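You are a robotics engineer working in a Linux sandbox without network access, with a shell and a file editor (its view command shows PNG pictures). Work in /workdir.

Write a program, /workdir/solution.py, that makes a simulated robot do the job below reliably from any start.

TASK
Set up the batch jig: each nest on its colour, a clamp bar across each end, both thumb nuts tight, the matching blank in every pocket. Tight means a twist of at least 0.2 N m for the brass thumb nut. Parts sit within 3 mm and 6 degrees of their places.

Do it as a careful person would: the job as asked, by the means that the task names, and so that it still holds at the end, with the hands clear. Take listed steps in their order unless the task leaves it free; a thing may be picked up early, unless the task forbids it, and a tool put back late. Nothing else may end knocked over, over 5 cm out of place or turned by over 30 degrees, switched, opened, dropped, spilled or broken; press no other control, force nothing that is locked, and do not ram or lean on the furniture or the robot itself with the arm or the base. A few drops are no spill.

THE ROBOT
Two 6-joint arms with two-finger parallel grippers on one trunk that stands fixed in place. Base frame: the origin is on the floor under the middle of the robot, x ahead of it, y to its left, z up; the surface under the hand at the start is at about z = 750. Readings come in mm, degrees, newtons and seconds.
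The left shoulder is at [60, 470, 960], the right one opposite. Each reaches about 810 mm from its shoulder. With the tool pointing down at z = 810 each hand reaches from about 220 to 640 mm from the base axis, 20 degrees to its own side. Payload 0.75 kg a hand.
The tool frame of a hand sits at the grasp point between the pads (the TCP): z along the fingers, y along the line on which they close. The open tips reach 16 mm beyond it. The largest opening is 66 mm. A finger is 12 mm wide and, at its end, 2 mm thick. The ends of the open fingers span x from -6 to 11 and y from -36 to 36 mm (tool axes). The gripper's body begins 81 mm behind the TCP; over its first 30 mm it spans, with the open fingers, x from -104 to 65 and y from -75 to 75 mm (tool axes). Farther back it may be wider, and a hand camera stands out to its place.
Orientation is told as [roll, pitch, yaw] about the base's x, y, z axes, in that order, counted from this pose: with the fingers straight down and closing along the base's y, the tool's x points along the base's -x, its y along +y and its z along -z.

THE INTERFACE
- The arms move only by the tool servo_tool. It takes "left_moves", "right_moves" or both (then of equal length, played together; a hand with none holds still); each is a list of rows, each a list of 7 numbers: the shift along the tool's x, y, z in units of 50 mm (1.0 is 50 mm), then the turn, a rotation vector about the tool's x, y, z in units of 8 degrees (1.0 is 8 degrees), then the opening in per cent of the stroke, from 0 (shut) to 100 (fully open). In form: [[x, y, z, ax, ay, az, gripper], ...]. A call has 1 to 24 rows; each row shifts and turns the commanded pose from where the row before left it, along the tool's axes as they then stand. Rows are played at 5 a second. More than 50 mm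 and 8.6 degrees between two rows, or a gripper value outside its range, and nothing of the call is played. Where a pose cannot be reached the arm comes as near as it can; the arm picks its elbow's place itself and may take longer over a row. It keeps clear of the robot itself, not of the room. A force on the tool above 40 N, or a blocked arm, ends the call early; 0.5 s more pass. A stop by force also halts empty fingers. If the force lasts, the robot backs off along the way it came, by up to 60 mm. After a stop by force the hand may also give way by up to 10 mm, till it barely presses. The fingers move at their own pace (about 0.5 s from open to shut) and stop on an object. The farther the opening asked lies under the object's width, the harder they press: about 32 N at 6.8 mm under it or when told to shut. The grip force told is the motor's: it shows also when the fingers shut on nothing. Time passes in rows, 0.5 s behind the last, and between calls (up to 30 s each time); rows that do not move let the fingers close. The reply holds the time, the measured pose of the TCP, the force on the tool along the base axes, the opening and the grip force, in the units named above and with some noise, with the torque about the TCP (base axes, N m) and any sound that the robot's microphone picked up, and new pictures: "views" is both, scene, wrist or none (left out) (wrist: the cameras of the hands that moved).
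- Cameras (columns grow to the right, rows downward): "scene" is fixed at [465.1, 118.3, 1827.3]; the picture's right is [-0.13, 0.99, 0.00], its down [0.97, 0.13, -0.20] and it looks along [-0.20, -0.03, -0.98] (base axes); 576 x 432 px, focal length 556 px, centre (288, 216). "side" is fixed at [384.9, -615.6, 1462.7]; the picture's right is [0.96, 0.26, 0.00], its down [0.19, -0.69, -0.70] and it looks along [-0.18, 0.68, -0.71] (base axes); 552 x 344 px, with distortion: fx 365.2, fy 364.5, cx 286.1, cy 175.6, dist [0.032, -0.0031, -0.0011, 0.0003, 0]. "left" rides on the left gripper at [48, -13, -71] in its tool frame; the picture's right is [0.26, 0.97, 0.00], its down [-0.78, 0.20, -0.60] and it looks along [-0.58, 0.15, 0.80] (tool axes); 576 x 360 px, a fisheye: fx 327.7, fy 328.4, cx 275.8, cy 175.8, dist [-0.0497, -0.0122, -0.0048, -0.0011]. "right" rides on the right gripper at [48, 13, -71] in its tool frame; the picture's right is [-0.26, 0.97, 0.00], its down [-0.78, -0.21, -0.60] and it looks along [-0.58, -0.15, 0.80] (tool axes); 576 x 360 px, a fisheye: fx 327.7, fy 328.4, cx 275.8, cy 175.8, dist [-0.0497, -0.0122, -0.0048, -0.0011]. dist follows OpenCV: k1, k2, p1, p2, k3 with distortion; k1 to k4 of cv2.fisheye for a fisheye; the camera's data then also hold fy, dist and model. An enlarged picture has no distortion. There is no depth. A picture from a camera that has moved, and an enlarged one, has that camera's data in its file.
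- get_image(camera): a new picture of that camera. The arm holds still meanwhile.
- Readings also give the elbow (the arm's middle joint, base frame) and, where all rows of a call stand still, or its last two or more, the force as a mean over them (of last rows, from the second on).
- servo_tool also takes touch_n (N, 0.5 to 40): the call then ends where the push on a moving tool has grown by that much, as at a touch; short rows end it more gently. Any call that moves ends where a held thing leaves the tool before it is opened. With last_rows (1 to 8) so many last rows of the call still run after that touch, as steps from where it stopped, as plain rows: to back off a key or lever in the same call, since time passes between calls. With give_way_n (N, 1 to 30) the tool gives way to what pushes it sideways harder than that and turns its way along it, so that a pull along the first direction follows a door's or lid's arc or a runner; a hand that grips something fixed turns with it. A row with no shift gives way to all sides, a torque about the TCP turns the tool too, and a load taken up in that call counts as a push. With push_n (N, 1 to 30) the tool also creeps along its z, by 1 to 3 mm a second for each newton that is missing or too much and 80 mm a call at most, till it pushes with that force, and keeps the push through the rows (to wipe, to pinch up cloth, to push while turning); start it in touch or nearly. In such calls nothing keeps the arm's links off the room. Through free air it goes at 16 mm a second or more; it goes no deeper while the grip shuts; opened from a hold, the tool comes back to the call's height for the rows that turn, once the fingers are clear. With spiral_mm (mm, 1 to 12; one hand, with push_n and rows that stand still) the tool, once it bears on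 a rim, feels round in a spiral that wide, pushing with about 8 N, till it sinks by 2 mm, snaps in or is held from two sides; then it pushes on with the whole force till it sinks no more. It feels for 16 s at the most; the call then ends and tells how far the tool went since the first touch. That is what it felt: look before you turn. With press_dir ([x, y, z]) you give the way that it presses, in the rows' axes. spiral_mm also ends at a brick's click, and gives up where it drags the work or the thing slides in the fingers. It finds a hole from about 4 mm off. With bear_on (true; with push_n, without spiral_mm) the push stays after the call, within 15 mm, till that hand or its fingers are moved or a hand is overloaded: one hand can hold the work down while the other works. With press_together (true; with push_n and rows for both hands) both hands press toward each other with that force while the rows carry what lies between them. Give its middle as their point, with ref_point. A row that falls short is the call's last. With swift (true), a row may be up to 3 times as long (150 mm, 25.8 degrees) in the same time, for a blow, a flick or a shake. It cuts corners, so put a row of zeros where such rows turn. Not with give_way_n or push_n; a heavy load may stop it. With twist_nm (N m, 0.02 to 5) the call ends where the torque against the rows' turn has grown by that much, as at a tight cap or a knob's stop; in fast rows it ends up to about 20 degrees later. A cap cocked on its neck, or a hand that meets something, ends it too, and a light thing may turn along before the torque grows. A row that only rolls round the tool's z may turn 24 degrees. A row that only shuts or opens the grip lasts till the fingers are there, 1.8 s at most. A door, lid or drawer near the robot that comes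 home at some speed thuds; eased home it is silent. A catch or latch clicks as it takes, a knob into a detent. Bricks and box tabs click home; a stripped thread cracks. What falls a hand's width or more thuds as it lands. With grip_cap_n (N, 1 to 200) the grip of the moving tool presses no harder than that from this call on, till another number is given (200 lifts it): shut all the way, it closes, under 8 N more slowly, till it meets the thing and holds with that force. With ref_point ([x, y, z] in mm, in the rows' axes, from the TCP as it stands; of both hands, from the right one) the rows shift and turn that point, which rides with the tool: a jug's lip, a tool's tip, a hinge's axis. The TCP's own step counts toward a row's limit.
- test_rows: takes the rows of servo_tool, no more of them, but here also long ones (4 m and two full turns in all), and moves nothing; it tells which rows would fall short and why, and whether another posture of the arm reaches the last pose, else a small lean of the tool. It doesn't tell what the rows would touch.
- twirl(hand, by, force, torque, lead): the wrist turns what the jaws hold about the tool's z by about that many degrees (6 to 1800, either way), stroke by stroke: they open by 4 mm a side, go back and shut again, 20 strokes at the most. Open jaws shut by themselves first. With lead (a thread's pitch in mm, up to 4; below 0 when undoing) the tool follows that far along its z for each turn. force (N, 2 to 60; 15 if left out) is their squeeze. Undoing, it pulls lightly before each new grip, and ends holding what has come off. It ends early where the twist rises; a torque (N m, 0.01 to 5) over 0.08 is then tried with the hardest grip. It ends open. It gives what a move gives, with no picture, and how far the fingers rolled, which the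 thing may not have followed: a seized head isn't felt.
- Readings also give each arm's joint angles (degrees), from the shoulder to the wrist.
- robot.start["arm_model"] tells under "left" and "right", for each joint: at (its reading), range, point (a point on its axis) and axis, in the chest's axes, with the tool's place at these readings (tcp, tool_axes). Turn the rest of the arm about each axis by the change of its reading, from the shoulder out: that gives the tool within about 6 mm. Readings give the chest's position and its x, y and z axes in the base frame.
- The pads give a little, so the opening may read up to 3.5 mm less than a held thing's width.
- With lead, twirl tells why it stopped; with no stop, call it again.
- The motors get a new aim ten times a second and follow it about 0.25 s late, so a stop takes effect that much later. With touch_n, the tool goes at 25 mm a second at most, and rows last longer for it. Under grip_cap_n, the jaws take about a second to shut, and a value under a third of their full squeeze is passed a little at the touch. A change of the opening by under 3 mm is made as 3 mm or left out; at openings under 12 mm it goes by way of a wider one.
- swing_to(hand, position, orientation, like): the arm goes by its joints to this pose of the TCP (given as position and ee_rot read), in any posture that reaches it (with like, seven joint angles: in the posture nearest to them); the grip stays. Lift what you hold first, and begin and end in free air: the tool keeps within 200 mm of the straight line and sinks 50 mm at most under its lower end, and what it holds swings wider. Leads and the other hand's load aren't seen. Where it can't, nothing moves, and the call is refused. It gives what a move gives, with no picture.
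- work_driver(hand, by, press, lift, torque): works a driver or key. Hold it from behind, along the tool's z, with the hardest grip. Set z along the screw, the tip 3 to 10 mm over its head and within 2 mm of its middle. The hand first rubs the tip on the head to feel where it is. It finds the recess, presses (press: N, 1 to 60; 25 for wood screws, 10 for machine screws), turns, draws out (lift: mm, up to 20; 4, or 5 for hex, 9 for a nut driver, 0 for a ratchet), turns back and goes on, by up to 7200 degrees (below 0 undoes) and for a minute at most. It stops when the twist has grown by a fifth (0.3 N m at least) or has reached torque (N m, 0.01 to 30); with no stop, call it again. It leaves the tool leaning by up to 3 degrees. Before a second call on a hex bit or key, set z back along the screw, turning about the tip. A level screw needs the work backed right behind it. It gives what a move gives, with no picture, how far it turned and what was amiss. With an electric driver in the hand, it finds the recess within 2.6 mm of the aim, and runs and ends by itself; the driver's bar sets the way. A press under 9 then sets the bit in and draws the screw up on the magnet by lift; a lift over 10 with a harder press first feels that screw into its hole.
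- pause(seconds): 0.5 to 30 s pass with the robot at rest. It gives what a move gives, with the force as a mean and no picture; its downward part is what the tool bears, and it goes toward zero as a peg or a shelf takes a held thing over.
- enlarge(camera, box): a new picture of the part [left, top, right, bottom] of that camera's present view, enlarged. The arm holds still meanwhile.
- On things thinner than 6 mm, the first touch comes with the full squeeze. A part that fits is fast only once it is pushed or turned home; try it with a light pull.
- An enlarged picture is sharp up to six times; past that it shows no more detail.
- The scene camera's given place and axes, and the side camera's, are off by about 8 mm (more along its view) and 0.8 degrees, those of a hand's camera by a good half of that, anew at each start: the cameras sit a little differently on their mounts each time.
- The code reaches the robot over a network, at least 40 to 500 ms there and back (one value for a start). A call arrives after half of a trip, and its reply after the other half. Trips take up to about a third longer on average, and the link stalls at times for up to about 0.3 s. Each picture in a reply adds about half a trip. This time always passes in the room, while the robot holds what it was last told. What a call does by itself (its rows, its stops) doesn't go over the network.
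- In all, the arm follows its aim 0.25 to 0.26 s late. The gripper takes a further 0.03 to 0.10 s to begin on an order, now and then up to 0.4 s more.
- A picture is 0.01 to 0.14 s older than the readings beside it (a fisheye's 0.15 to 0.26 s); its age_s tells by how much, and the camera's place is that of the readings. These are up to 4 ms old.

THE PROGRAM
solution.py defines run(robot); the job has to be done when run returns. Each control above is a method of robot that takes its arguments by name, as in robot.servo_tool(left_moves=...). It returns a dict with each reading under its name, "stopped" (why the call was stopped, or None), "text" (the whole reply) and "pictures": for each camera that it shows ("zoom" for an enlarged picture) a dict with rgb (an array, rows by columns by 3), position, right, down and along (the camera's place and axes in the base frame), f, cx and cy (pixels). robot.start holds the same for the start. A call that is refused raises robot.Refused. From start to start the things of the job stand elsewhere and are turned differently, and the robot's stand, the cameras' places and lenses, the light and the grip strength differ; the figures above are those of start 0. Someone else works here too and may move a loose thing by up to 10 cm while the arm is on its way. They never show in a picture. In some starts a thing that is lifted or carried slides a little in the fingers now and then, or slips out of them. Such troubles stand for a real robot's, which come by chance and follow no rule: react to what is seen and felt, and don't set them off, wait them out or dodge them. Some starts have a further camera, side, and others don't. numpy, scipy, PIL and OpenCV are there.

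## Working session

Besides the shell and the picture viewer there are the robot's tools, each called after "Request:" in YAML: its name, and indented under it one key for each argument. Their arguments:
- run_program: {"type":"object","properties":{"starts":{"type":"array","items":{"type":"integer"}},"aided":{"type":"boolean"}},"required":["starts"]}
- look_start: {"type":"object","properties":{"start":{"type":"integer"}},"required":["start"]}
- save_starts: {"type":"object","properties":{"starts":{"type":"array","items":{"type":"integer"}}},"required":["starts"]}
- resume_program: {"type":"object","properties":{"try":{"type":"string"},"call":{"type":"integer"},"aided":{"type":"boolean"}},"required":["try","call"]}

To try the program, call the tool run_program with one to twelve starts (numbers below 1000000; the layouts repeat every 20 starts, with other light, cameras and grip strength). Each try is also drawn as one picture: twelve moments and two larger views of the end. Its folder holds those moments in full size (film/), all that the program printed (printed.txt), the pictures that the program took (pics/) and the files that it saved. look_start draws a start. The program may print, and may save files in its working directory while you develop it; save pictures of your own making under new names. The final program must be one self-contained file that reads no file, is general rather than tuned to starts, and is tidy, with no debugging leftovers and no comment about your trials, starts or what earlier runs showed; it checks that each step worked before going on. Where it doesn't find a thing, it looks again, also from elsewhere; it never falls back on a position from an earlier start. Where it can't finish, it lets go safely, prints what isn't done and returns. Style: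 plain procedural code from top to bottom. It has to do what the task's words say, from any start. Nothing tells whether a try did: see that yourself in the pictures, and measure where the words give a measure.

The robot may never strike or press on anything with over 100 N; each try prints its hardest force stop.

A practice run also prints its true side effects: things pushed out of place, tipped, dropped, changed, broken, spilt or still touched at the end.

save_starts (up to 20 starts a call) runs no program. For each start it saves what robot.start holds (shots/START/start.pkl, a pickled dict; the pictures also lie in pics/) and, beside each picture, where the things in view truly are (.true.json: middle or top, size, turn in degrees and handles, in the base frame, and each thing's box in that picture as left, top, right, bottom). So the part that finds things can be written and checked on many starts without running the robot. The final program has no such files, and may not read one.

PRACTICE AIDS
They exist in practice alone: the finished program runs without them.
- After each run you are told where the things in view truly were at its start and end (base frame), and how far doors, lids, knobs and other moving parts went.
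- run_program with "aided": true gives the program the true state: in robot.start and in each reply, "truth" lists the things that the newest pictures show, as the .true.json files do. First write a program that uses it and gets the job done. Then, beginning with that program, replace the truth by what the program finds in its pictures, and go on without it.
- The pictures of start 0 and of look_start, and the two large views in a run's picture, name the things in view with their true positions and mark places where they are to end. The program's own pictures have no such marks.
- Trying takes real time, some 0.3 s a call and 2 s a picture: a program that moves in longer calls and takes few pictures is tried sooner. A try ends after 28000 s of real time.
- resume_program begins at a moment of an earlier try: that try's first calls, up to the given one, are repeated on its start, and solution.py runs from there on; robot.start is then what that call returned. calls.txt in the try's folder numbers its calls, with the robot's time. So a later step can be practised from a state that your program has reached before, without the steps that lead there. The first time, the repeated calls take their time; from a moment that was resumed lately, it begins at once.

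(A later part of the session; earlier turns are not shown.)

```bash
cd /workdir; for s in 13 18; do awk '/MODE/{p=1} /plan  /{p=0} p' runs/030_start$s/log.txt | cut -c1-150 | grep -v "approach"; done | paste - - | cut -c1-230 | head -70
```

```text
 127  143.2   MODE 0	 128  144.0   lower -> short 6.16 drift [ 0.19 -0.21] F [0.6, 1.8, 5.8] 
 129  144.0   press -5 true [395.0, 42.0] z767.0 yaw 38.0 tilt 1	 130  144.9   lower -> short 8.56 drift [0.1  0.29] F [-0.3, 3.1, 9.0] 
 131  144.9   press -9 true [395.0, 42.0] z766.0 yaw 38.0 tilt 1	 132  145.8   lower -> short 11.46 drift [ 0.2  -0.01] F [-1.9, 3.9, 14.6] 
 133  145.8   press -13 true [395.0, 42.0] z765.0 yaw 38.0 tilt 1	 134  146.7   lower -> short 15.46 drift [ 0.1 -0. ] F [-4.6, 6.3, 19.7] 
 135  146.7   press -17 true [395.0, 42.0] z765.0 yaw 38.0 tilt 1	 136  147.6   lower -> short 19.36 drift [ 0.1 -0. ] F [-5.8, 8.1, 23.1] 
 137  147.6   press -21 true [395.0, 42.0] z764.0 yaw 38.0 tilt 1	 138  148.5   lower -> short -1.45 drift [-0.59  0.11] F [1.3, -1.5, 3.4] 
 140  149.9   opened true [395.0, 43.0] z765.0 yaw 38.0 tilt 1	 143  151.7   risen true [395.0, 43.0] z765.0 yaw 38.0 tilt 1
 143  151.7 insert -> done (34 calls 0.5s)	 178  177.9   MODE 1
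 179  178.8   lower -> short 7.87 drift [-0.1  -0.21] F [-4.6, 4.1, 11.7] 	 180  179.7   lower -> short 5.48 drift [-0.12  0.26] F [-2.3, 2.2, 11.2] 
 181  179.7   twist 10 true [395.0, 89.0] z766.0 yaw -23.0 tilt 1	 182  180.8   lower -> short 3.34 drift [ 0.2  -0.56] F [-2.2, 1.4, 5.7] 
 183  180.8   twist -10 true [395.0, 90.0] z764.0 yaw -40.0 tilt 1	 184  182.1   lower -> short 2.63 drift [-0.37  1.11] F [-1.6, 0.6, 9.1] 
 185  182.1   twist 20 true [396.0, 90.0] z764.0 yaw -21.0 tilt 0	 186  183.5   lower -> short 2.61 drift [ 0.87 -1.68] F [-1.1, 1.4, 4.4] 
 187  183.5   twist -20 true [395.0, 90.0] z764.0 yaw -59.0 tilt 1	 188  184.6   lower -> short 2.55 drift [0.63 1.36] F [0.3, 0.9, 9.1] 
 189  184.6   twist 0 true [395.0, 90.0] z764.0 yaw -47.0 tilt 1	 190  185.5   lower -> short -1.45 drift [-0.1 -0. ] F [1.5, -1.5, 5.3] 
 192  187.3   opened true [395.0, 90.0] z764.0 yaw -46.0 tilt 1	 195  189.1   risen true [395.0, 90.0] z764.0 yaw -46.0 tilt 1
 195  189.1 insert -> done (41 calls 0.7s)	 230  219.8   MODE 2
 232  222.0   opened true [395.0, 136.0] z767.0 yaw -100.0 tilt 1	 235  223.8   risen true [395.0, 136.0] z767.0 yaw -100.0 tilt 1
 240  228.2   lower -> short 0.09 drift [-0.47  0.77] F [0.5, 0.1, 2.2] 	 241  228.2   top press 2 true [395.0, 136.0] z767.0 yaw -100.0 tilt 1
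 242  229.1   lower -> short 3.40 drift [ 0.49 -0.42] F [-1.2, -1.6, 5.1] 	 243  229.1   top press -2 true [395.0, 136.0] z766.0 yaw -99.0 tilt 2
 244  229.9   lower -> short 6.70 drift [ 0.19 -0.41] F [-1.7, -0.3, 8.4] 	 245  229.9   top press -6 true [396.0, 136.0] z765.0 yaw -99.0 tilt 4
 246  230.8   lower -> short 10.50 drift [ 0.1  -0.01] F [-2.8, 2.0, 14.4] 	 247  230.8   top press -10 true [395.0, 136.0] z764.0 yaw -99.0 tilt 4
 248  231.7   lower -> short 14.21 drift [ 0.1  -0.01] F [-4.0, 2.3, 18.3] 	 249  231.7   top press -14 true [395.0, 136.0] z764.0 yaw -99.0 tilt 5
 250  232.6   lower -> short 18.02 drift [ 0.2  -0.11] F [-5.7, 3.4, 23.3] 	 251  232.6   top press -18 true [395.0, 136.0] z764.0 yaw -99.0 tilt 5
 252  233.5   lower -> short 21.73 drift [ 0.4  -0.22] F [-7.5, 4.8, 24.7] 	 253  233.5   top press -22 true [395.0, 136.0] z764.0 yaw -99.0 tilt 4
 256  235.3   risen true [396.0, 136.0] z764.0 yaw -98.0 tilt 4	 256  235.3 insert -> done (47 calls 0.7s)
 256  235.3 inspect  	 261  241.8 PRINT The jig is set up.
 261  241.8 END done 16/16 real 440s cpu 26s	 132  174.3   MODE 0
 133  175.4   lower -> short 6.78 drift [ 0.28 -0.22] F [-3.2, 3.6, 14.9] 	 134  175.4   press -5 true [396.0, 186.0] z765.0 yaw -88.0 tilt 10
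 135  176.5   lower -> short 10.67 drift [0.08 0.  ] F [-5.8, 4.1, 20.4] 	 136  176.5   press -9 true [396.0, 186.0] z765.0 yaw -88.0 tilt 10
 137  177.7   lower -> short 14.89 drift [0.   0.08] F [-8.9, 6.2, 25.4] 	 138  177.7   press -13 true [396.0, 186.0] z765.0 yaw -88.0 tilt 10
 139  179.2       STOPPED swing_to stopped (left hand): the force on the tool passed its limit at 40 N (the readings are from after the stop); the com	 139  179.2       TROUBLE in swing : the left arm was stopped: stopped (left ha
 139  179.2 PRINT Looking again: the left arm was stopped: stopped (left hand): the force on the tool passed its limit at 40 N (the readings are from 	 143  183.4 survey  
 153  187.5 survey -> jig [444. 154. 750.] h-90.0 t0.0 true [440.0, 140.0] z750.0 yaw -90.0 tilt 0	      seal [  0.   0. 750.] h0.0 t0.0
      cube [ 363.7 -326.8  750. ] h14.0 t0.0	      cube [318.3  18.3 750. ] h42.3 t0.0
      hexagon [ 485.2 -110.5  750. ] h20.1 t0.0	      seal [506.9 -37.6 750. ] h-0.1 t0.0
      blue nest [431.5 462.3 750. ] h2.1 t0.0	      green nest [394.4 319.5 750. ] h-0.4 t0.0
      seal [ 306.  -189.5  750. ] h-2.5 t0.0	      nut [320.4  78.7 750. ] h-1.7 t0.0
      hexagon [ 340.3 -275.9  750. ] h13.8 t0.0	      hexagon [361.3 -66.9 750. ] h8.0 t0.0
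      bar [ 366.1 -128.2  750. ] h170.3 t0.0	      nut [ 372.9 -208.   750. ] h2.1 t0.0
      cube [316.1 229.3 750. ] h55.8 t0.0	      bar [ 469.8 -181.5  750. ] h0.1 t0.0 (10 calls 6.9s)
 153  187.5 set_aside  	 153  187.5   put_down  
 156  200.6     lower -> short -2.52 drift [-0.06 -0.21] F [-0.1, -1.5, -0.1] 	 157  201.5     lower -> short -0.92 drift [0.18 0.1 ] F [-1.5, 0.5, 5.5] 
 158  202.4     lower -> short 2.08 drift [ 0.19 -0.31] F [-1.0, 2.2, 9.4] 	 161  205.2   put_down -> done 
 212  250.0   MODE 1	 213  251.1   lower -> short 5.46 drift [ 0.08 -0.32] F [-1.9, 3.2, 10.4] 
 214  252.1   lower -> short 4.44 drift [-0.03  0.  ] F [-1.1, 3.3, 10.7] 	 215  252.1   twist 10 true [395.0, 187.0] z765.0 yaw 73.0 tilt 1
 216  253.4   lower -> short 4.52 drift [-0.25 -0.9 ] F [-1.6, 0.8, 12.5] 	 217  253.4   twist -10 true [396.0, 187.0] z765.0 yaw 58.0 tilt 0
 218  254.9   lower -> short 4.58 drift [1.07 0.45] F [-2.3, 2.3, 9.5] 	 219  254.9   twist 20 true [394.0, 187.0] z765.0 yaw 86.0 tilt 1
 220  256.5   lower -> short 4.28 drift [-2.08 -0.54] F [0.6, -0.5, 13.1] 	 221  256.5   twist -20 true [396.0, 186.0] z765.0 yaw 49.0 tilt 1
 222  257.9   lower -> short 4.67 drift [0.62 0.32] F [-0.5, 3.1, 9.2] 	 223  257.9   twist 0 true [395.0, 187.0] z765.0 yaw 67.0 tilt 0
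 224  259.0   lower -> short 0.67 drift [-0.28  0.02] F [-0.4, 1.1, 3.0] 	 226  260.0   opened true [394.0, 187.0] z765.0 yaw 67.0 tilt 0
 229  262.1   risen true [394.0, 187.0] z765.0 yaw 67.0 tilt 0	 229  262.1 insert -> done (56 calls 1.3s)
 260  290.6   MODE 2	 262  291.9   opened true [395.0, 93.0] z770.0 yaw -161.0 tilt 2
 265  294.0   risen true [395.0, 93.0] z770.0 yaw -161.0 tilt 2	 272  300.8   lower -> short 5.44 drift [-0.74  1.9 ] F [-1.1, -1.2, 5.1] 
 273  300.8   top press 2 true [394.0, 93.0] z768.0 yaw -161.0 tilt 3	 274  301.9   lower -> short 8.34 drift [0.65 0.69] F [-0.6, -1.4, 7.2] 
 275  301.9   top press -2 true [395.0, 94.0] z767.0 yaw -161.0 tilt 3	 276  303.0   lower -> short 12.14 drift [0.43 1.19] F [-2.1, -3.2, 9.0] 
 277  303.0   top press -6 true [395.0, 94.0] z767.0 yaw -161.0 tilt 4	 278  304.1   lower -> short 15.04 drift [0.37 1.48] F [-1.1, -2.1, 10.5] 
 279  304.1   top press -10 true [395.0, 94.0] z765.0 yaw -161.0 tilt 7	 280  305.3   lower -> short 17.44 drift [0.04 0.1 ] F [-3.8, -5.9, 13.8] 
 281  305.3   top press -14 true [395.0, 94.0] z764.0 yaw -160.0 tilt 6	 282  306.4   lower -> short 21.54 drift [0.83 1.48] F [-3.0, -5.3, 14.7] 
 283  306.4   top press -18 true [395.0, 94.0] z764.0 yaw -160.0 tilt 6	 284  307.5   lower -> short 25.25 drift [0.36 0.78] F [-3.6, -6.1, 17.2] 
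 285  307.5   top press -22 true [395.0, 94.0] z764.0 yaw -160.0 tilt 6	 288  309.6   risen true [395.0, 94.0] z764.0 yaw -160.0 tilt 6
 288  309.6 insert -> done (45 calls 0.7s)	 395  429.8   MODE 0
 396  430.9   lower -> short 6.88 drift [0.1  0.08] F [-1.4, 0.1, 13.5] 	 397  430.9   press -5 true [395.0, 139.0] z764.0 yaw -105.0 tilt 5
 398  432.1   lower -> short 10.79 drift [ 0.   -0.01] F [-2.1, 1.1, 17.8] 	 399  432.1   press -9 true [395.0, 139.0] z764.0 yaw -105.0 tilt 5
 400  433.2   lower -> short 14.68 drift [0.1  0.01] F [-2.7, 3.2, 20.2] 	 401  433.2   press -13 true [395.0, 139.0] z764.0 yaw -105.0 tilt 5
 402  434.3   lower -> short 18.69 drift [ 0.   -0.01] F [-6.4, 4.0, 23.0] 	 403  434.3   press -17 true [395.0, 139.0] z764.0 yaw -105.0 tilt 5
 404  435.4   lower -> short 22.60 drift [ 0.1  -0.12] F [-7.8, 5.3, 27.8] 	 405  435.4   press -21 true [395.0, 139.0] z764.0 yaw -105.0 tilt 5
 406  436.6   lower -> short 1.70 drift [-0.3  0.1] F [1.4, -1.9, 9.6] 	 408  437.6   opened true [395.0, 139.0] z764.0 yaw -105.0 tilt 5
 411  439.6   risen true [395.0, 139.0] z764.0 yaw -105.0 tilt 5	 411  439.6 insert -> done (69 calls 1.4s)
 411  439.6 inspect  	 416  446.5 PRINT The jig is set up.
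 416  446.5 END done 16/16 real 818s cpu 44s	
```

```bash
cd /workdir; ls; ls src tools; wc -l src/*.py; cat src/a_head.py src/d_arms.py
```

```text
__pycache__
dev
dev_solution.py
jig.py
pics
resume.txt
runs
shots
solution.py
src
start0
tools
view
src:
a_head.py
b_shapes.py
c_vision.py
d_arms.py
e_calibrate.py
f_survey.py
g_plan.py
h_handle.py
i_seat.py
j_job.py

tools:
__pycache__
an1.py
an10.py
an11.py
an12.py
an13.py
an14.py
an15.py
an16.py
an17.py
an18.py
an19.py
an2.py
an20.py
an21.py
an22.py
an23.py
an24.py
an25.py
an26.py
an27.py
an28.py
an29.py
an3.py
an30.py
an31.py
an32.py
an33.py
an34.py
an35.py
an36.py
an37.py
an38.py
an39.py
an4.py
an40.py
an41.py
an42.py
an43.py
an44.py
an45.py
an46.py
an47.py
an48.py
an49.py
an5.py
an50.py
an51.py
an52.py
an53.py
an54.py
an55.py
an6.py
an7.py
an8.py
an9.py
build.py
calls.py
common.py
dv.py
ed.py
endstate.py
layouts.py
meas.py
mont.py
plot.py
seg.sh
sheet.py
times.py
wrap.py
   72 src/a_head.py
  160 src/b_shapes.py
  229 src/c_vision.py
  271 src/d_arms.py
  114 src/e_calibrate.py
  178 src/f_survey.py
  164 src/g_plan.py
  107 src/h_handle.py
  194 src/i_seat.py
   95 src/j_job.py
 1584 total
"""Set up the batch jig: nests, clamp bars, thumb nuts, blanks.

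The fixed camera finds the things. Each arm is calibrated on the jig with its hand camera, and
every grip and every insertion is aimed by fitting edge models of the parts to hand pictures.
Lengths are in mm, angles in degrees; poses are 4 x 4 matrices in a frame whose table is level.
"""
import itertools
from types import SimpleNamespace as Record

import cv2
import numpy as np
from numpy.linalg import inv, norm
from scipy.optimize import least_squares
from scipy.spatial import ConvexHull
from scipy.spatial.transform import Rotation


class Trouble(Exception):
    """A step did not go as it should; the table has to be looked over again."""


# ---------------------------------------------------------------- poses

def frame(axes, origin=(0, 0, 0)):
    pose = np.eye(4)
    pose[:3, :3], pose[:3, 3] = axes, origin
    return pose


def shift(x=0, y=0, z=0):
    return frame(np.eye(3), (x, y, z))


def turn(axis, angle):
    i, j = {'x': (1, 2), 'y': (2, 0), 'z': (0, 1)}[axis]
    pose = np.eye(4)
    pose[i, i] = pose[j, j] = np.cos(np.radians(angle))
    pose[j, i] = np.sin(np.radians(angle))
    pose[i, j] = -pose[j, i]
    return pose


def from_six(six):
    """The pose of a shift and a rotation vector."""
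    return frame(Rotation.from_rotvec(six[3:], degrees=True).as_matrix(), six[:3])


def to_six(pose):
    return np.r_[pose[:3, 3], Rotation.from_matrix(pose[:3, :3]).as_rotvec(degrees=True)]


def apply(pose, points):
    return points @ pose[:3, :3].T + pose[:3, 3]


def heading(pose):
    return np.degrees(np.arctan2(pose[1, 0], pose[0, 0]))


def tilt(pose):
    return np.degrees(np.arccos(np.clip(pose[2, 2], -1, 1)))


def level(pose, z):
    """The same place and heading, lying flat at height z."""
    return shift(*pose[:2, 3], z) @ turn('z', heading(pose))


def apart(a, b):
    return norm(a[:2, 3] - b[:2, 3])


# ---------------------------------------------------------------- arms

UPPER_ARM, CRANK = np.hypot(300, 59.55), np.degrees(np.arctan2(59.55, 300))
FOREARM, HAND = 300.0, 199.6
LOWEST = np.array([-160, -95, 16, -170, -102, -172])
HIGHEST = np.array([160, 68.5, 168, 170, 122, 172])
DOWN = np.diag([-1.0, 1, -1, 1])
# A joint hangs off its aim by about SAG and stops short of it by about BAND; SLACK takes it
# well back through that play.
SAG = np.array([0, -1.15, -0.55, 0, 0, 0])
BAND = np.array([0.25, 0.7, 0.42, 0.13, 0.1, 0.3])
SLACK = np.array([1.0, 2.2, 1.5, 1.0, 1.0, 1.3])


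def shoulder(side):
    return np.array([60.0, -470 * side, 960])


def forward(side, q):
    return (shift(*shoulder(side)) @ turn('z', side * q[0]) @ turn('y', q[1] + CRANK)
            @ shift(z=UPPER_ARM) @ turn('y', q[2] - CRANK - 90) @ shift(x=FOREARM)
            @ turn('x', side * q[3]) @ turn('y', q[4]) @ turn('x', side * q[5])
            @ shift(x=HAND) @ turn('y', 90))


def inverse(side, pose):
    """The two postures, one for each bend of the wrist, that give this pose of the tool."""
    x, y, z = pose[:3, 3] - HAND * pose[:3, 2] - shoulder(side)
    cosine = (x * x + y * y + z * z - UPPER_ARM ** 2 - FOREARM ** 2) / (2 * UPPER_ARM * FOREARM)
    if abs(cosine) > 1:
        return []
    bend = np.arccos(cosine)
    lift = np.arctan2(np.hypot(x, y), z) - np.arctan2(FOREARM * np.sin(bend), UPPER_ARM + FOREARM * cosine)
    swivel, lift, bend = np.degrees([np.arctan2(y, x), lift, bend])
    w = (turn('z', swivel) @ turn('y', lift + bend - 90)).T @ pose @ turn('y', -90)
    return [np.r_[side * swivel, lift - CRANK, bend + CRANK, np.degrees([
        side * np.arctan2(s * w[1, 0], -s * w[2, 0]), s * np.arccos(np.clip(w[0, 0], -1, 1)),
        side * np.arctan2(s * w[0, 1], s * w[0, 2])])] for s in (1, -1)]


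def make_arm(robot, name, side):
    mount = shift(48, 12.8 * side, -70.8) @ turn('z', 90 + 14.83 * side) @ turn('x', -36.62)
    arm = Record(robot=robot, name=name, side=side, drawn_mount=mount, mount=mount,
                 offsets=np.zeros(6), base=np.zeros(3), calibrated=False, sag=SAG,
                 held=None, hold=None, taken=None, origin=None)
    note(arm, robot.start)
    arm.aim = arm.joints
    return arm


def note(arm, reply):
    """Take over the arm's readings; the pose is read more finely than the joints."""
    axes = Rotation.from_euler('xyz', reply[arm.name + '_ee_rot'], degrees=True).as_matrix()
    rough = np.delete(reply[arm.name + '_joint angles'], 2)
    fine = inverse(arm.side, frame(axes, reply[arm.name + '_position']) @ DOWN)
    arm.joints = next((q for q in fine if abs(q - rough).max() < 3), rough)
    arm.gap = reply[arm.name + '_finger_gap']
    arm.moment = np.array(reply[arm.name + '_moment'])


def tool_pose(arm, q=None):
    """Where the tool truly is at these readings of the joints, or at the present ones."""
    return shift(*arm.base) @ forward(arm.side, (arm.joints if q is None else q) + arm.offsets)


def postures(arm, pose):
    found = [q - arm.offsets for q in inverse(arm.side, shift(*-arm.base) @ pose)]
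    return [q for q in found if (q > LOWEST).all() and (q < HIGHEST).all()]


def posture(arm, pose, like=None):
    """The joint readings for this pose that are nearest to the given or the present ones."""
    like = arm.joints if like is None else like
    found = [q for q in postures(arm, pose) if abs(q - like).max() < 100]
    if not found:
        raise Trouble('the %s arm cannot get there' % arm.name)
    return min(found, key=lambda q: abs(q - like).max())


def command(arm, control, **arguments):
    try:
        reply = control(**arguments)
    except arm.robot.Refused as reason:
        raise Trouble('a move was refused: %s' % reason)
    note(arm, reply)
    if reply['stopped']:
        arm.aim = arm.joints
    return reply


def swing(arm, aim):
    """Move by the joints; a long way that is refused is gone in halves."""
    pose = forward(arm.side, aim)
    angles = Rotation.from_matrix((pose @ DOWN)[:3, :3]).as_euler('xyz', degrees=True)
    try:
        reply = command(arm, arm.robot.swing_to, hand=arm.name, position=pose[:3, 3].tolist(),
                        orientation=angles.tolist(), like=np.insert(aim, 2, 0).tolist())
    except Trouble:
        if abs(aim - arm.joints).max() < 40:
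            raise
        swing(arm, (aim + arm.joints + arm.sag) / 2)
        return swing(arm, aim)
    if reply['stopped']:
        raise Trouble('the %s arm was %s' % (arm.name, reply['stopped']))
    arm.aim = aim


def play_rows(arm, rows, **options):
    """Gives the reason for which the rows were stopped, if they were."""
    return command(arm, arm.robot.servo_tool, views='none', **options, **{arm.name + '_moves': rows})['stopped']


def glide(arm, way):
    """Go through a list of postures, one row for each, with the fingers shut."""
    poses = [forward(arm.side, q) for q in [arm.aim] + [q + arm.sag for q in way]]
    rows = [[*(to_six(inv(a) @ b) / np.repeat([50, 8], 3)).tolist(), 0.0] for a, b in zip(poses, poses[1:])]
    for k in range(0, len(rows), 24):
        if stopped := play_rows(arm, rows[k:k + 24]):
            raise Trouble('the %s arm was %s' % (arm.name, stopped))
    arm.aim = way[-1] + arm.sag


def set_gap(arm, gap):
    play_rows(arm, [[0.0] * 6 + [float(min(1.5 * gap + 0.7, 100)) if gap else 0.0]])


def approach(arm, pose, tolerance=1.0, tries=3):
    """Come down to the pose with every joint moving the way it does in a descent, and lead
    each by what it stopped short, so that friction leaves the tool where it should be."""
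    want = posture(arm, pose)
    above = posture(arm, shift(z=10) @ pose, want)
    way = np.where(abs(want - above) > 0.1, np.sign(want - above), np.sign(want - arm.joints))
    for attempt in range(tries):
        arm.lead = arm.sag + way * BAND
        if ((want - arm.joints) * way < -0.1).any() or tool_pose(arm)[2, 3] < pose[2, 3] + 10:
            swing(arm, above + arm.lead - way * SLACK)
        swing(arm, want + arm.lead)
        miss = to_six(inv(pose) @ tool_pose(arm))
        arm.sag = np.clip(arm.sag + (want - arm.joints) * (0.35 if norm(miss[:3]) < 1.2 else 0.8), SAG - 1, SAG + 1)
        if norm(miss[:3]) < tolerance and norm(miss[3:]) < tolerance:
            break
    if norm(miss[:3]) > 6:
        raise Trouble('something is in the way of the %s hand' % arm.name)


def lower(arm, pose):
    """Go on down after an approach; gives how far above the pose the tool stays."""
    swing(arm, posture(arm, pose) + arm.lead)
    return tool_pose(arm)[2, 3] - pose[2, 3]


def rise(arm, height):
    """Go straight up: the aims are first taken across the joints' play."""
    here, target = arm.joints, raised(arm, arm.joints, height)
    way = np.where(abs(target - here) > 0.01 * height, np.sign(target - here), 0)
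    swing(arm, here + 0.15 * (target - here) + arm.sag + way * BAND)
    swing(arm, target + arm.sag + way * BAND)


def raised(arm, q, height):
    """The posture that much higher, drawn in a little where the arm is too short for it."""
    pose = shift(z=height) @ tool_pose(arm, q)
    inward = (shoulder(arm.side) - pose[:3, 3]) * [1, 1, 0]
    for share in (0, 0.01, 0.02, 0.04, 0.08, 0.15):
        for other in postures(arm, shift(*share * inward) @ pose):
            if abs(other - q).max() < 70:
                return other
    return q - [0, height / 8, 0, 0, 0, 0]


def hand_view(arm):
    command(arm, arm.robot.pause, seconds=0.5)
    picture = arm.robot.get_image(camera=arm.name)['pictures'][arm.name]
    return make_view(picture, tool_pose(arm) @ arm.mount)


# ---------------------------------------------------------------- keeping clear

MAP_CORNER, MAP_CELLS, MAP_CELL = np.array([0.0, -900]), (450, 900), 2.0
STAND_EDGE, STAND_TOP = 173.0, 839.0      # the plate that carries the arms


def far_edge(world):
    """Behind the jig stand things that are not the job's."""
    return outline_points(bodies('jig', world.jig.pose)[:1])[:, 0].max()


def height_map(world, margin, without=()):
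    """How high the things on the table reach, each widened by margin. Whatever may stand
    behind the job's things and well to their sides is counted as walls."""
    heights = np.full(MAP_CELLS, TABLE, np.float32)
    for behind, height in ((22, 25), (32, 45), (220, 300)):
        heights[int((far_edge(world) + behind + 10 * world.doubt - MAP_CORNER[0]) / MAP_CELL):] = TABLE + height
    ys = MAP_CORNER[1] + MAP_CELL * np.arange(MAP_CELLS[1])
    heights[:, (ys < world.bounds[0][1] - 200) | (ys > world.bounds[1][1] + 200)] = TABLE + 200
    heights[:int((STAND_EDGE + max(arm.base[0] for arm in world.arms) - MAP_CORNER[0]) / MAP_CELL)] = STAND_TOP
    tops = [apply(pose, body.corners) for thing in [world.jig] + world.parts
            if not any(thing is other for other in without)
            for pose, body in bodies(thing.name, thing.pose)]
    for corners in sorted(tops, key=lambda c: c[:, 2].max()):
        cells = np.round((corners[:, :2] - MAP_CORNER) / MAP_CELL).astype(np.int32)
        cv2.fillConvexPoly(heights, cv2.convexHull(cells[:, ::-1].copy()), float(corners[:, 2].max()))
    size = 2 * int(margin / MAP_CELL) + 1
    return cv2.dilate(heights, cv2.getStructuringElement(cv2.MORPH_ELLIPSE, (size, size)))


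def headroom(heights, points):
    """How far the points could sink before they touch; below zero where they do."""
    cells = np.round((points[:, :2] - MAP_CORNER) / MAP_CELL).astype(int)
    return (points[:, 2] - heights[tuple(np.clip(cells, 0, np.array(MAP_CELLS) - 1).T)]).min()


def off_stand(arm, q, points):
    """Whether the robot, which goes by its readings, takes the hand to be clear of its stand."""
    x, _, z = apply(forward(arm.side, q), points).T
    return ((x > STAND_EDGE) | (z > STAND_TOP)).all()


def level_way(arm, first, last):
    """Postures, a small step apart, that take a part straight and level from one posture to
    the other; none if the arm cannot follow that line."""
    start, end = tool_pose(arm, first), tool_pose(arm, last)
    for spin in heading(end @ inv(start)) + np.array([0, 360, -360]):
        shares = np.linspace(0, 1, 2 + int(max(norm((end - start)[:3, 3]) / 24, abs(spin) / 7)))
        way = [first]
        for share in shares[1:]:
            pose = frame((turn('z', share * spin) @ start)[:3, :3], (start + share * (end - start))[:3, 3])
            way += [q for q in postures(arm, pose) if abs(q - way[-1]).max() < 22][:1]
        if len(way) == len(shares) and abs(way[-1] - last).max() < 30:
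            return way[1:]
    return []


def travel(world, arm, target, clearance=16):
    """Go to a posture, by way of points high enough to clear everything. A part is carried
    slowly and level where that can be done, so that it lands well if it slips."""
    heights = height_map(world, 14, [arm.held])
    points = hand_points(arm.gap)
    if arm.held:
        points = np.vstack([points, outline_points(bodies(arm.held.name, arm.hold))])
    for up, over in sorted(itertools.product((0, 15, 30, 50, 90, 140, 200), repeat=2), key=sum):
        first, last = raised(arm, arm.joints, up), raised(arm, target, over)
        way = level_way(arm, first, last) if arm.held else []
        steps = [first, *way, last] if way else np.linspace(first, last, 3 + int(abs(first - last).max() / 4))
        if all(headroom(heights, apply(tool_pose(arm, q), points)) > clearance for q in steps):
            break
    if up:
        rise(arm, up)
    if len(way) > 2:
        glide(arm, way)
    for q in [last, target] if over else [target]:
        swing(arm, q + arm.sag)


def park(world, arm):
    """Out of the fixed camera's view and the other arm's way."""
    pose = shift(180, -540 * arm.side, 1060) @ turn('z', -30 * arm.side) @ DOWN
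    target = inverse(arm.side, pose)[0]
    if abs(target - arm.joints).max() > 6:
        if world.bounds:
            travel(world, arm, target, 45)
        else:
            swing(arm, target)


def park_arms(world, but=None):
    for arm in world.arms:
        if arm is not but:
            park(world, arm)
```

```bash
cd /workdir; cat src/i_seat.py src/j_job.py
```

```text
# ---------------------------------------------------------------- seating

def sight_jig(world, view):
    seen = find_jig(world, view, 0)
    if seen.share < 0.6:
        seen = max(seen, find_jig(world, view, 20), key=lambda f: f.share)
    if seen.share < 0.45:
        raise Trouble('the jig is not where it was')
    move_jig(world, seen.pose)


def seat_pose(world, view, seat):
    """Where the seat is by this picture. A pocket goes with its nest, which has some play."""
    sight_jig(world, view)
    pose = world.jig.pose @ seat.pose
    if seat.name not in BLANKS:
        return pose
    nest = next(s for s in world.seats if 'nest' in s.name and abs(s.pose[1, 3] - seat.pose[1, 3]) < 1)
    drawn = world.jig.pose @ nest.pose
    seen = fit(view, bodies(nest.name, drawn), drawn, (0.6, 0.6, 0.3, 0.1, 0.1, 0.4), assembly(world, nest.part), 2)
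    return seen.pose @ inv(drawn) @ pose


def aim(world, arm, seat, like):
    """The tool's pose that has the held part in its seat, by a new picture."""
    view = hand_view(arm)
    measure_hold(world, arm, view)
    return nearest_alike(seat.name, seat_pose(world, past_hand(arm, view), seat), like) @ inv(arm.hold)


def sideways(arm, tool):
    """How far the held part's corners are from lying straight over their places."""
    corners = KINDS[arm.held.name].solids[0].corners
    foot = corners[corners[:, 2] <= corners[:, 2].min()]
    return norm((apply(tool_pose(arm) @ arm.hold, foot) - apply(tool @ arm.hold, foot))[:, :2], axis=1).max()


def line_up(world, arm, seat, like, nudge):
    """Bring the held part to just over its way in; gives the tool's pose in the seat."""
    tolerance = 0.7 if seat.name in BLANKS else 1.0
    tool = aim(world, arm, seat, like) @ nudge
    for attempt in range(4):
        approach(arm, shift(z=seat.entry + (6 if seat.name == 'nut' else 4.5)) @ tool, 1.5 * tolerance)
        tool = aim(world, arm, seat, like) @ nudge
        if sideways(arm, tool) < tolerance * (1 + 0.3 * attempt):
            break
    return tool


def look_in_seat(world, arm, seat, part):
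    view = past_hand(arm, hand_view(arm))
    seen = seat_sighting(view, seat, seat_pose(world, view, seat), assembly(world, part))
    if seen.score < 0.4 or not seen.seat:
        raise Trouble('the %s does not sit in its place' % part.name)
    return seen.lie


def feel_for_pocket(arm, tool):
    """Rub a blank that has caught on the rim round till it sinks; gives the tool's new goal."""
    play_rows(arm, [[0.0] * 7] * 3, push_n=4, spiral_mm=3, press_dir=(-tool_pose(arm)[2, :3]).tolist())
    return shift(*(tool_pose(arm) - tool)[:2, 3]) @ tool


def slide_home(arm, seat, tool, rest):
    """Lower the part step by step; tells whether it got down without catching."""
    steps = np.arange(seat.entry - 4, rest, -4 if seat.name in BLANKS else -8)
    return all(lower(arm, shift(z=z) @ tool) < 2.7 for z in steps) and lower(arm, shift(z=rest - 1.5) @ tool) < 5.2


def twist_home(arm):
    """A seal sits tight in its pocket: press it down while it is turned to and fro."""
    up = tool_pose(arm)[2, :3]
    rows = [[0, 0, 0, *(way * up / 2).tolist(), 0] for way in (1, 1, -1, -1, -1, -1, 1, 1) * 2]
    play_rows(arm, rows, push_n=14, press_dir=(-up).tolist(), ref_point=middle('seal', arm.hold).tolist())


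def push_in(arm, seat, tool):
    """Bring a blank to the bottom of its pocket; tells whether it got there."""
    if not slide_home(arm, seat, tool, 0) and lower(arm, shift(z=2) @ tool) > 4.5:
        tool = feel_for_pocket(arm, tool)
    if seat.name == 'seal' and tool_pose(arm)[2, 3] < tool[2, 3] + 8.5:
        twist_home(arm)
    return lower(arm, shift(z=-1.5) @ shift(*(tool_pose(arm) - tool)[:2, 3]) @ tool) < 5.2


def insert(world, stance, seat):
    """Put the held part in its seat; a nut is started on the tip of its stud."""
    arm, part, rest = stance.arm, stance.arm.held, release_height(world, seat)
    travel(world, arm, raised(arm, stance.joints, HOVER + seat.entry - rest - 6))
    for x, y in ((0, 0), (0, 0), (0.6, 0.3), (-0.6, -0.3)):
        tool = line_up(world, arm, seat, stance.pose, shift(x, y))
        if part.name == 'nut':
            if lower(arm, shift(z=rest - 3) @ tool) < 1:
                lower(arm, shift(z=rest - 6) @ tool)
            swing(arm, rolled(arm, arm.aim, min(arm.aim[5] * arm.side + 45, 170)))
            break
        if push_in(arm, seat, tool) if part.name in BLANKS else slide_home(arm, seat, tool, rest):
            break
        rise(arm, seat.entry + 8 + tool[2, 3] - tool_pose(arm)[2, 3])
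    else:
        raise Trouble('the %s does not go into its place' % part.name)
    let_go(arm, 6)
    look_in_seat(world, arm, seat, part)
    take_seat(world, part, seat)


# ---------------------------------------------------------------- tightening

PITCH = 1.25
TIGHT = 0.3    # N m as read, which includes the friction of the wrist


def rolled(arm, q, roll):
    """The posture with the last joint at this angle, counted in the sense that tightens."""
    return np.r_[q[:5], roll * arm.side]


def free_rolls(world, stance, nut):
    """The longest stretch through which the hand can roll on the nut."""
    arm, heights = stance.arm, height_map(world, 3, [nut])
    points, runs = hand_points(KINDS['nut'].width + SPARE), [[]]
    for roll in range(-160, 161, 10):
        tool = shift(z=-7) @ tool_pose(arm, rolled(arm, stance.joints, roll))
        if abs(tool[2, 1]) < 0.2 and headroom(heights, apply(tool, points)) > 0:
            runs[-1].append(roll)
        else:
            runs.append([])
    run = max(runs, key=len)
    if len(run) < 4:
        raise Trouble('there is no room to turn the nut')
    return run[0], run[-1]


def take_nut(arm, goal, roll):
    """Open, roll back, come onto the nut again if the hand has strayed, and shut."""
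    set_gap(arm, KINDS['nut'].width + SPARE)
    swing(arm, rolled(arm, arm.joints + arm.sag, roll))
    if norm((tool_pose(arm) - tool_pose(arm, goal))[:3, 3] * [1, 1, 0.7]) > 1.8:
        approach(arm, tool_pose(arm, rolled(arm, goal, roll)))
        swing(arm, arm.joints + arm.sag)
    set_gap(arm, 0)
    if not grips(arm, 'nut'):
        raise Trouble('the fingers missed the nut on its stud')


def twist(arm):
    return -arm.moment @ tool_pose(arm)[:3, 2]


def wrench(arm):
    """Turn on in small steps; gives the hardest twist before the pads slip."""
    start, twists = arm.aim, [0.0]
    while len(twists) < 9 and max(twists) < TIGHT and grips(arm, 'nut'):
        swing(arm, rolled(arm, start, start[5] * arm.side + 3.5 * len(twists)))
        twists.append(twist(arm))
    return max(twists)


def tighten(world, seat):
    """Run the nut down stroke by stroke, then twist it tight. A hand that has to lean to reach
    the nut rubs on it as it rolls, so more twist is needed to tell that the nut is down."""
    nut = seat.part
    options = stances(world, 'nut', nut.pose, KINDS['nut'].width + SPARE, [nut], range(-21, 22, 3))
    if not options:
        raise Trouble('no hand reaches the nut on its stud')
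    stance = min(options.values(), key=lambda option: option.cost + abs(option.key[1]) / 4)
    arm, (first, last) = stance.arm, free_rolls(world, stance, nut)
    park_arms(world, but=arm)
    set_gap(arm, KINDS['nut'].width + SPARE)
    travel(world, arm, raised(arm, stance.joints, HOVER))
    height = np.clip(look_in_seat(world, arm, seat, nut)[2, 3], 0, seat.entry)
    home = nearest_alike('nut', world.jig.pose @ seat.pose, stance.pose) @ stance.grip
    count, snug = int(np.ceil((last - first) / 13.4)), 0.15 + abs(stance.key[1]) / 150
    turned, twists = 0.0, [0.0]
    while twists[-1] < TIGHT and sum(t > 0.8 * TIGHT for t in twists) < 3:
        if turned > 10 * 360 or len(twists) > 12:
            raise Trouble('the nut does not get tight')
        goal = posture(arm, shift(z=max(height - PITCH * turned / 360, 0)) @ home, stance.joints)
        if twists[-1] < 0.15:
            take_nut(arm, goal, first)
            stopped = play_rows(arm, [[0, 0, 0, 0, 0, (last - first) / count / 8, 0]] * count, twist_nm=snug)
            turned += arm.joints[5] * arm.side - first
            if not stopped and twist(arm) < snug + 0.05:
                continue
        take_nut(arm, goal, (first + last) / 2 - 15)
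        twists.append(wrench(arm))
    set_gap(arm, KINDS['nut'].width + SPARE)
    rise(arm, HOVER)
    travel(world, arm, raised(arm, stance.joints, HOVER))
    if look_in_seat(world, arm, seat, nut)[2, 3] > 4.7:
        raise Trouble('the nut binds before it is down on the bar')
    nut.pose, seat.done = world.jig.pose @ seat.pose, True


# ---------------------------------------------------------------- the job

def work(world):
    """Fill the seats in their order."""
    while not all(seat.done for seat in world.seats):
        waiting = [seat for seat in world.seats if not seat.done]
        waiting = [seat for seat in waiting if seat.stage == waiting[0].stage]
        loose_nuts = [seat for seat in waiting if seat.part]
        if loose_nuts:
            tighten(world, loose_nuts[0])
            continue
        step = plan(world, waiting)
        world.moves += 1
        if world.moves > 70:
            raise Trouble('the parts do not get to their places')
        if not pick(world, step.part, step.move.start):
            continue
        if step.seat:
            insert(world, step.move.end, step.seat)
        else:
            put_down(world, step.move.end)


def inspect(world):
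    """Look the filled jig over from above; a blank that does not show has to be found again."""
    spot = world.jig.pose[:3, 3]
    arm = min(world.arms, key=lambda arm: norm(shoulder(arm.side) - spot))
    doubted = [seat for seat in world.seats if seat.name in BLANKS]
    park_arms(world, but=arm)
    set_gap(arm, 70)
    for q in viewing_postures(world, arm, spot, 3):
        travel(world, arm, q, 45)
        view = past_hand(arm, hand_view(arm))
        sight_jig(world, view)
        seen = [seat_sighting(view, seat, seat.part.pose, assembly(world, seat.part)) for seat in doubted]
        doubted = [seat for seat, f in zip(doubted, seen) if f.score < 0.4 or not f.seat]
        if not doubted:
            return
    for seat in doubted:
        seat.part.seat, seat.part, seat.done = None, None, False
    raise Trouble('the %s has left its pocket' % doubted[0].name)


def clear_hands(world):
    """Lift the hands away from whatever they were at, and note what has slipped from them."""
    for arm in world.arms:
        command(arm, world.robot.pause, seconds=0.5)
        low = tool_pose(arm)[2, 3] < TABLE + 90
        if arm.held and not grips(arm, arm.held.name):
            arm.held.pose, arm.held = tool_pose(arm) @ arm.hold, None
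        elif low and not arm.held and arm.gap < 30:
            set_gap(arm, arm.gap + 8)
        if low:
            rise(arm, HOVER)


def empty_hands(world):
    for arm in world.arms:
        if arm.held:
            set_aside(world, arm)


def tidy_up(world, *steps):
    for step in steps:
        try:
            step(world)
        except Trouble as reason:
            print('While tidying up:', reason)


def finish(world):
    setbacks, fresh = [], bool(world.jig)
    while setbacks.count(sum(seat.done for seat in world.seats)) < 6 and len(setbacks) < 20:
        try:
            if not fresh:
                tidy_up(world, clear_hands, empty_hands, clear_hands)
                survey(world)
            empty_hands(world)
            work(world)
            inspect(world)
            break
        except Trouble as reason:
            print('Looking again:', reason)
            setbacks.append(sum(seat.done for seat in world.seats))
            world.doubt, fresh = min(0.3 * setbacks.count(setbacks[-1]), 1.5), False
    tidy_up(world, clear_hands, empty_hands, park_arms)
    undone = [seat.name for seat in world.seats if not seat.done]
    print('Not done: ' + ', '.join(undone) if undone else 'The jig is set up.')


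def run(robot):
    world = Record(robot=robot, arms=[make_arm(robot, 'left', -1), make_arm(robot, 'right', 1)],
                   jig=None, parts=[], seats=make_seats(), bounds=None, handled=set(), moves=0, doubt=0,
                   dice=np.random.default_rng(0))
    finish(world)
```

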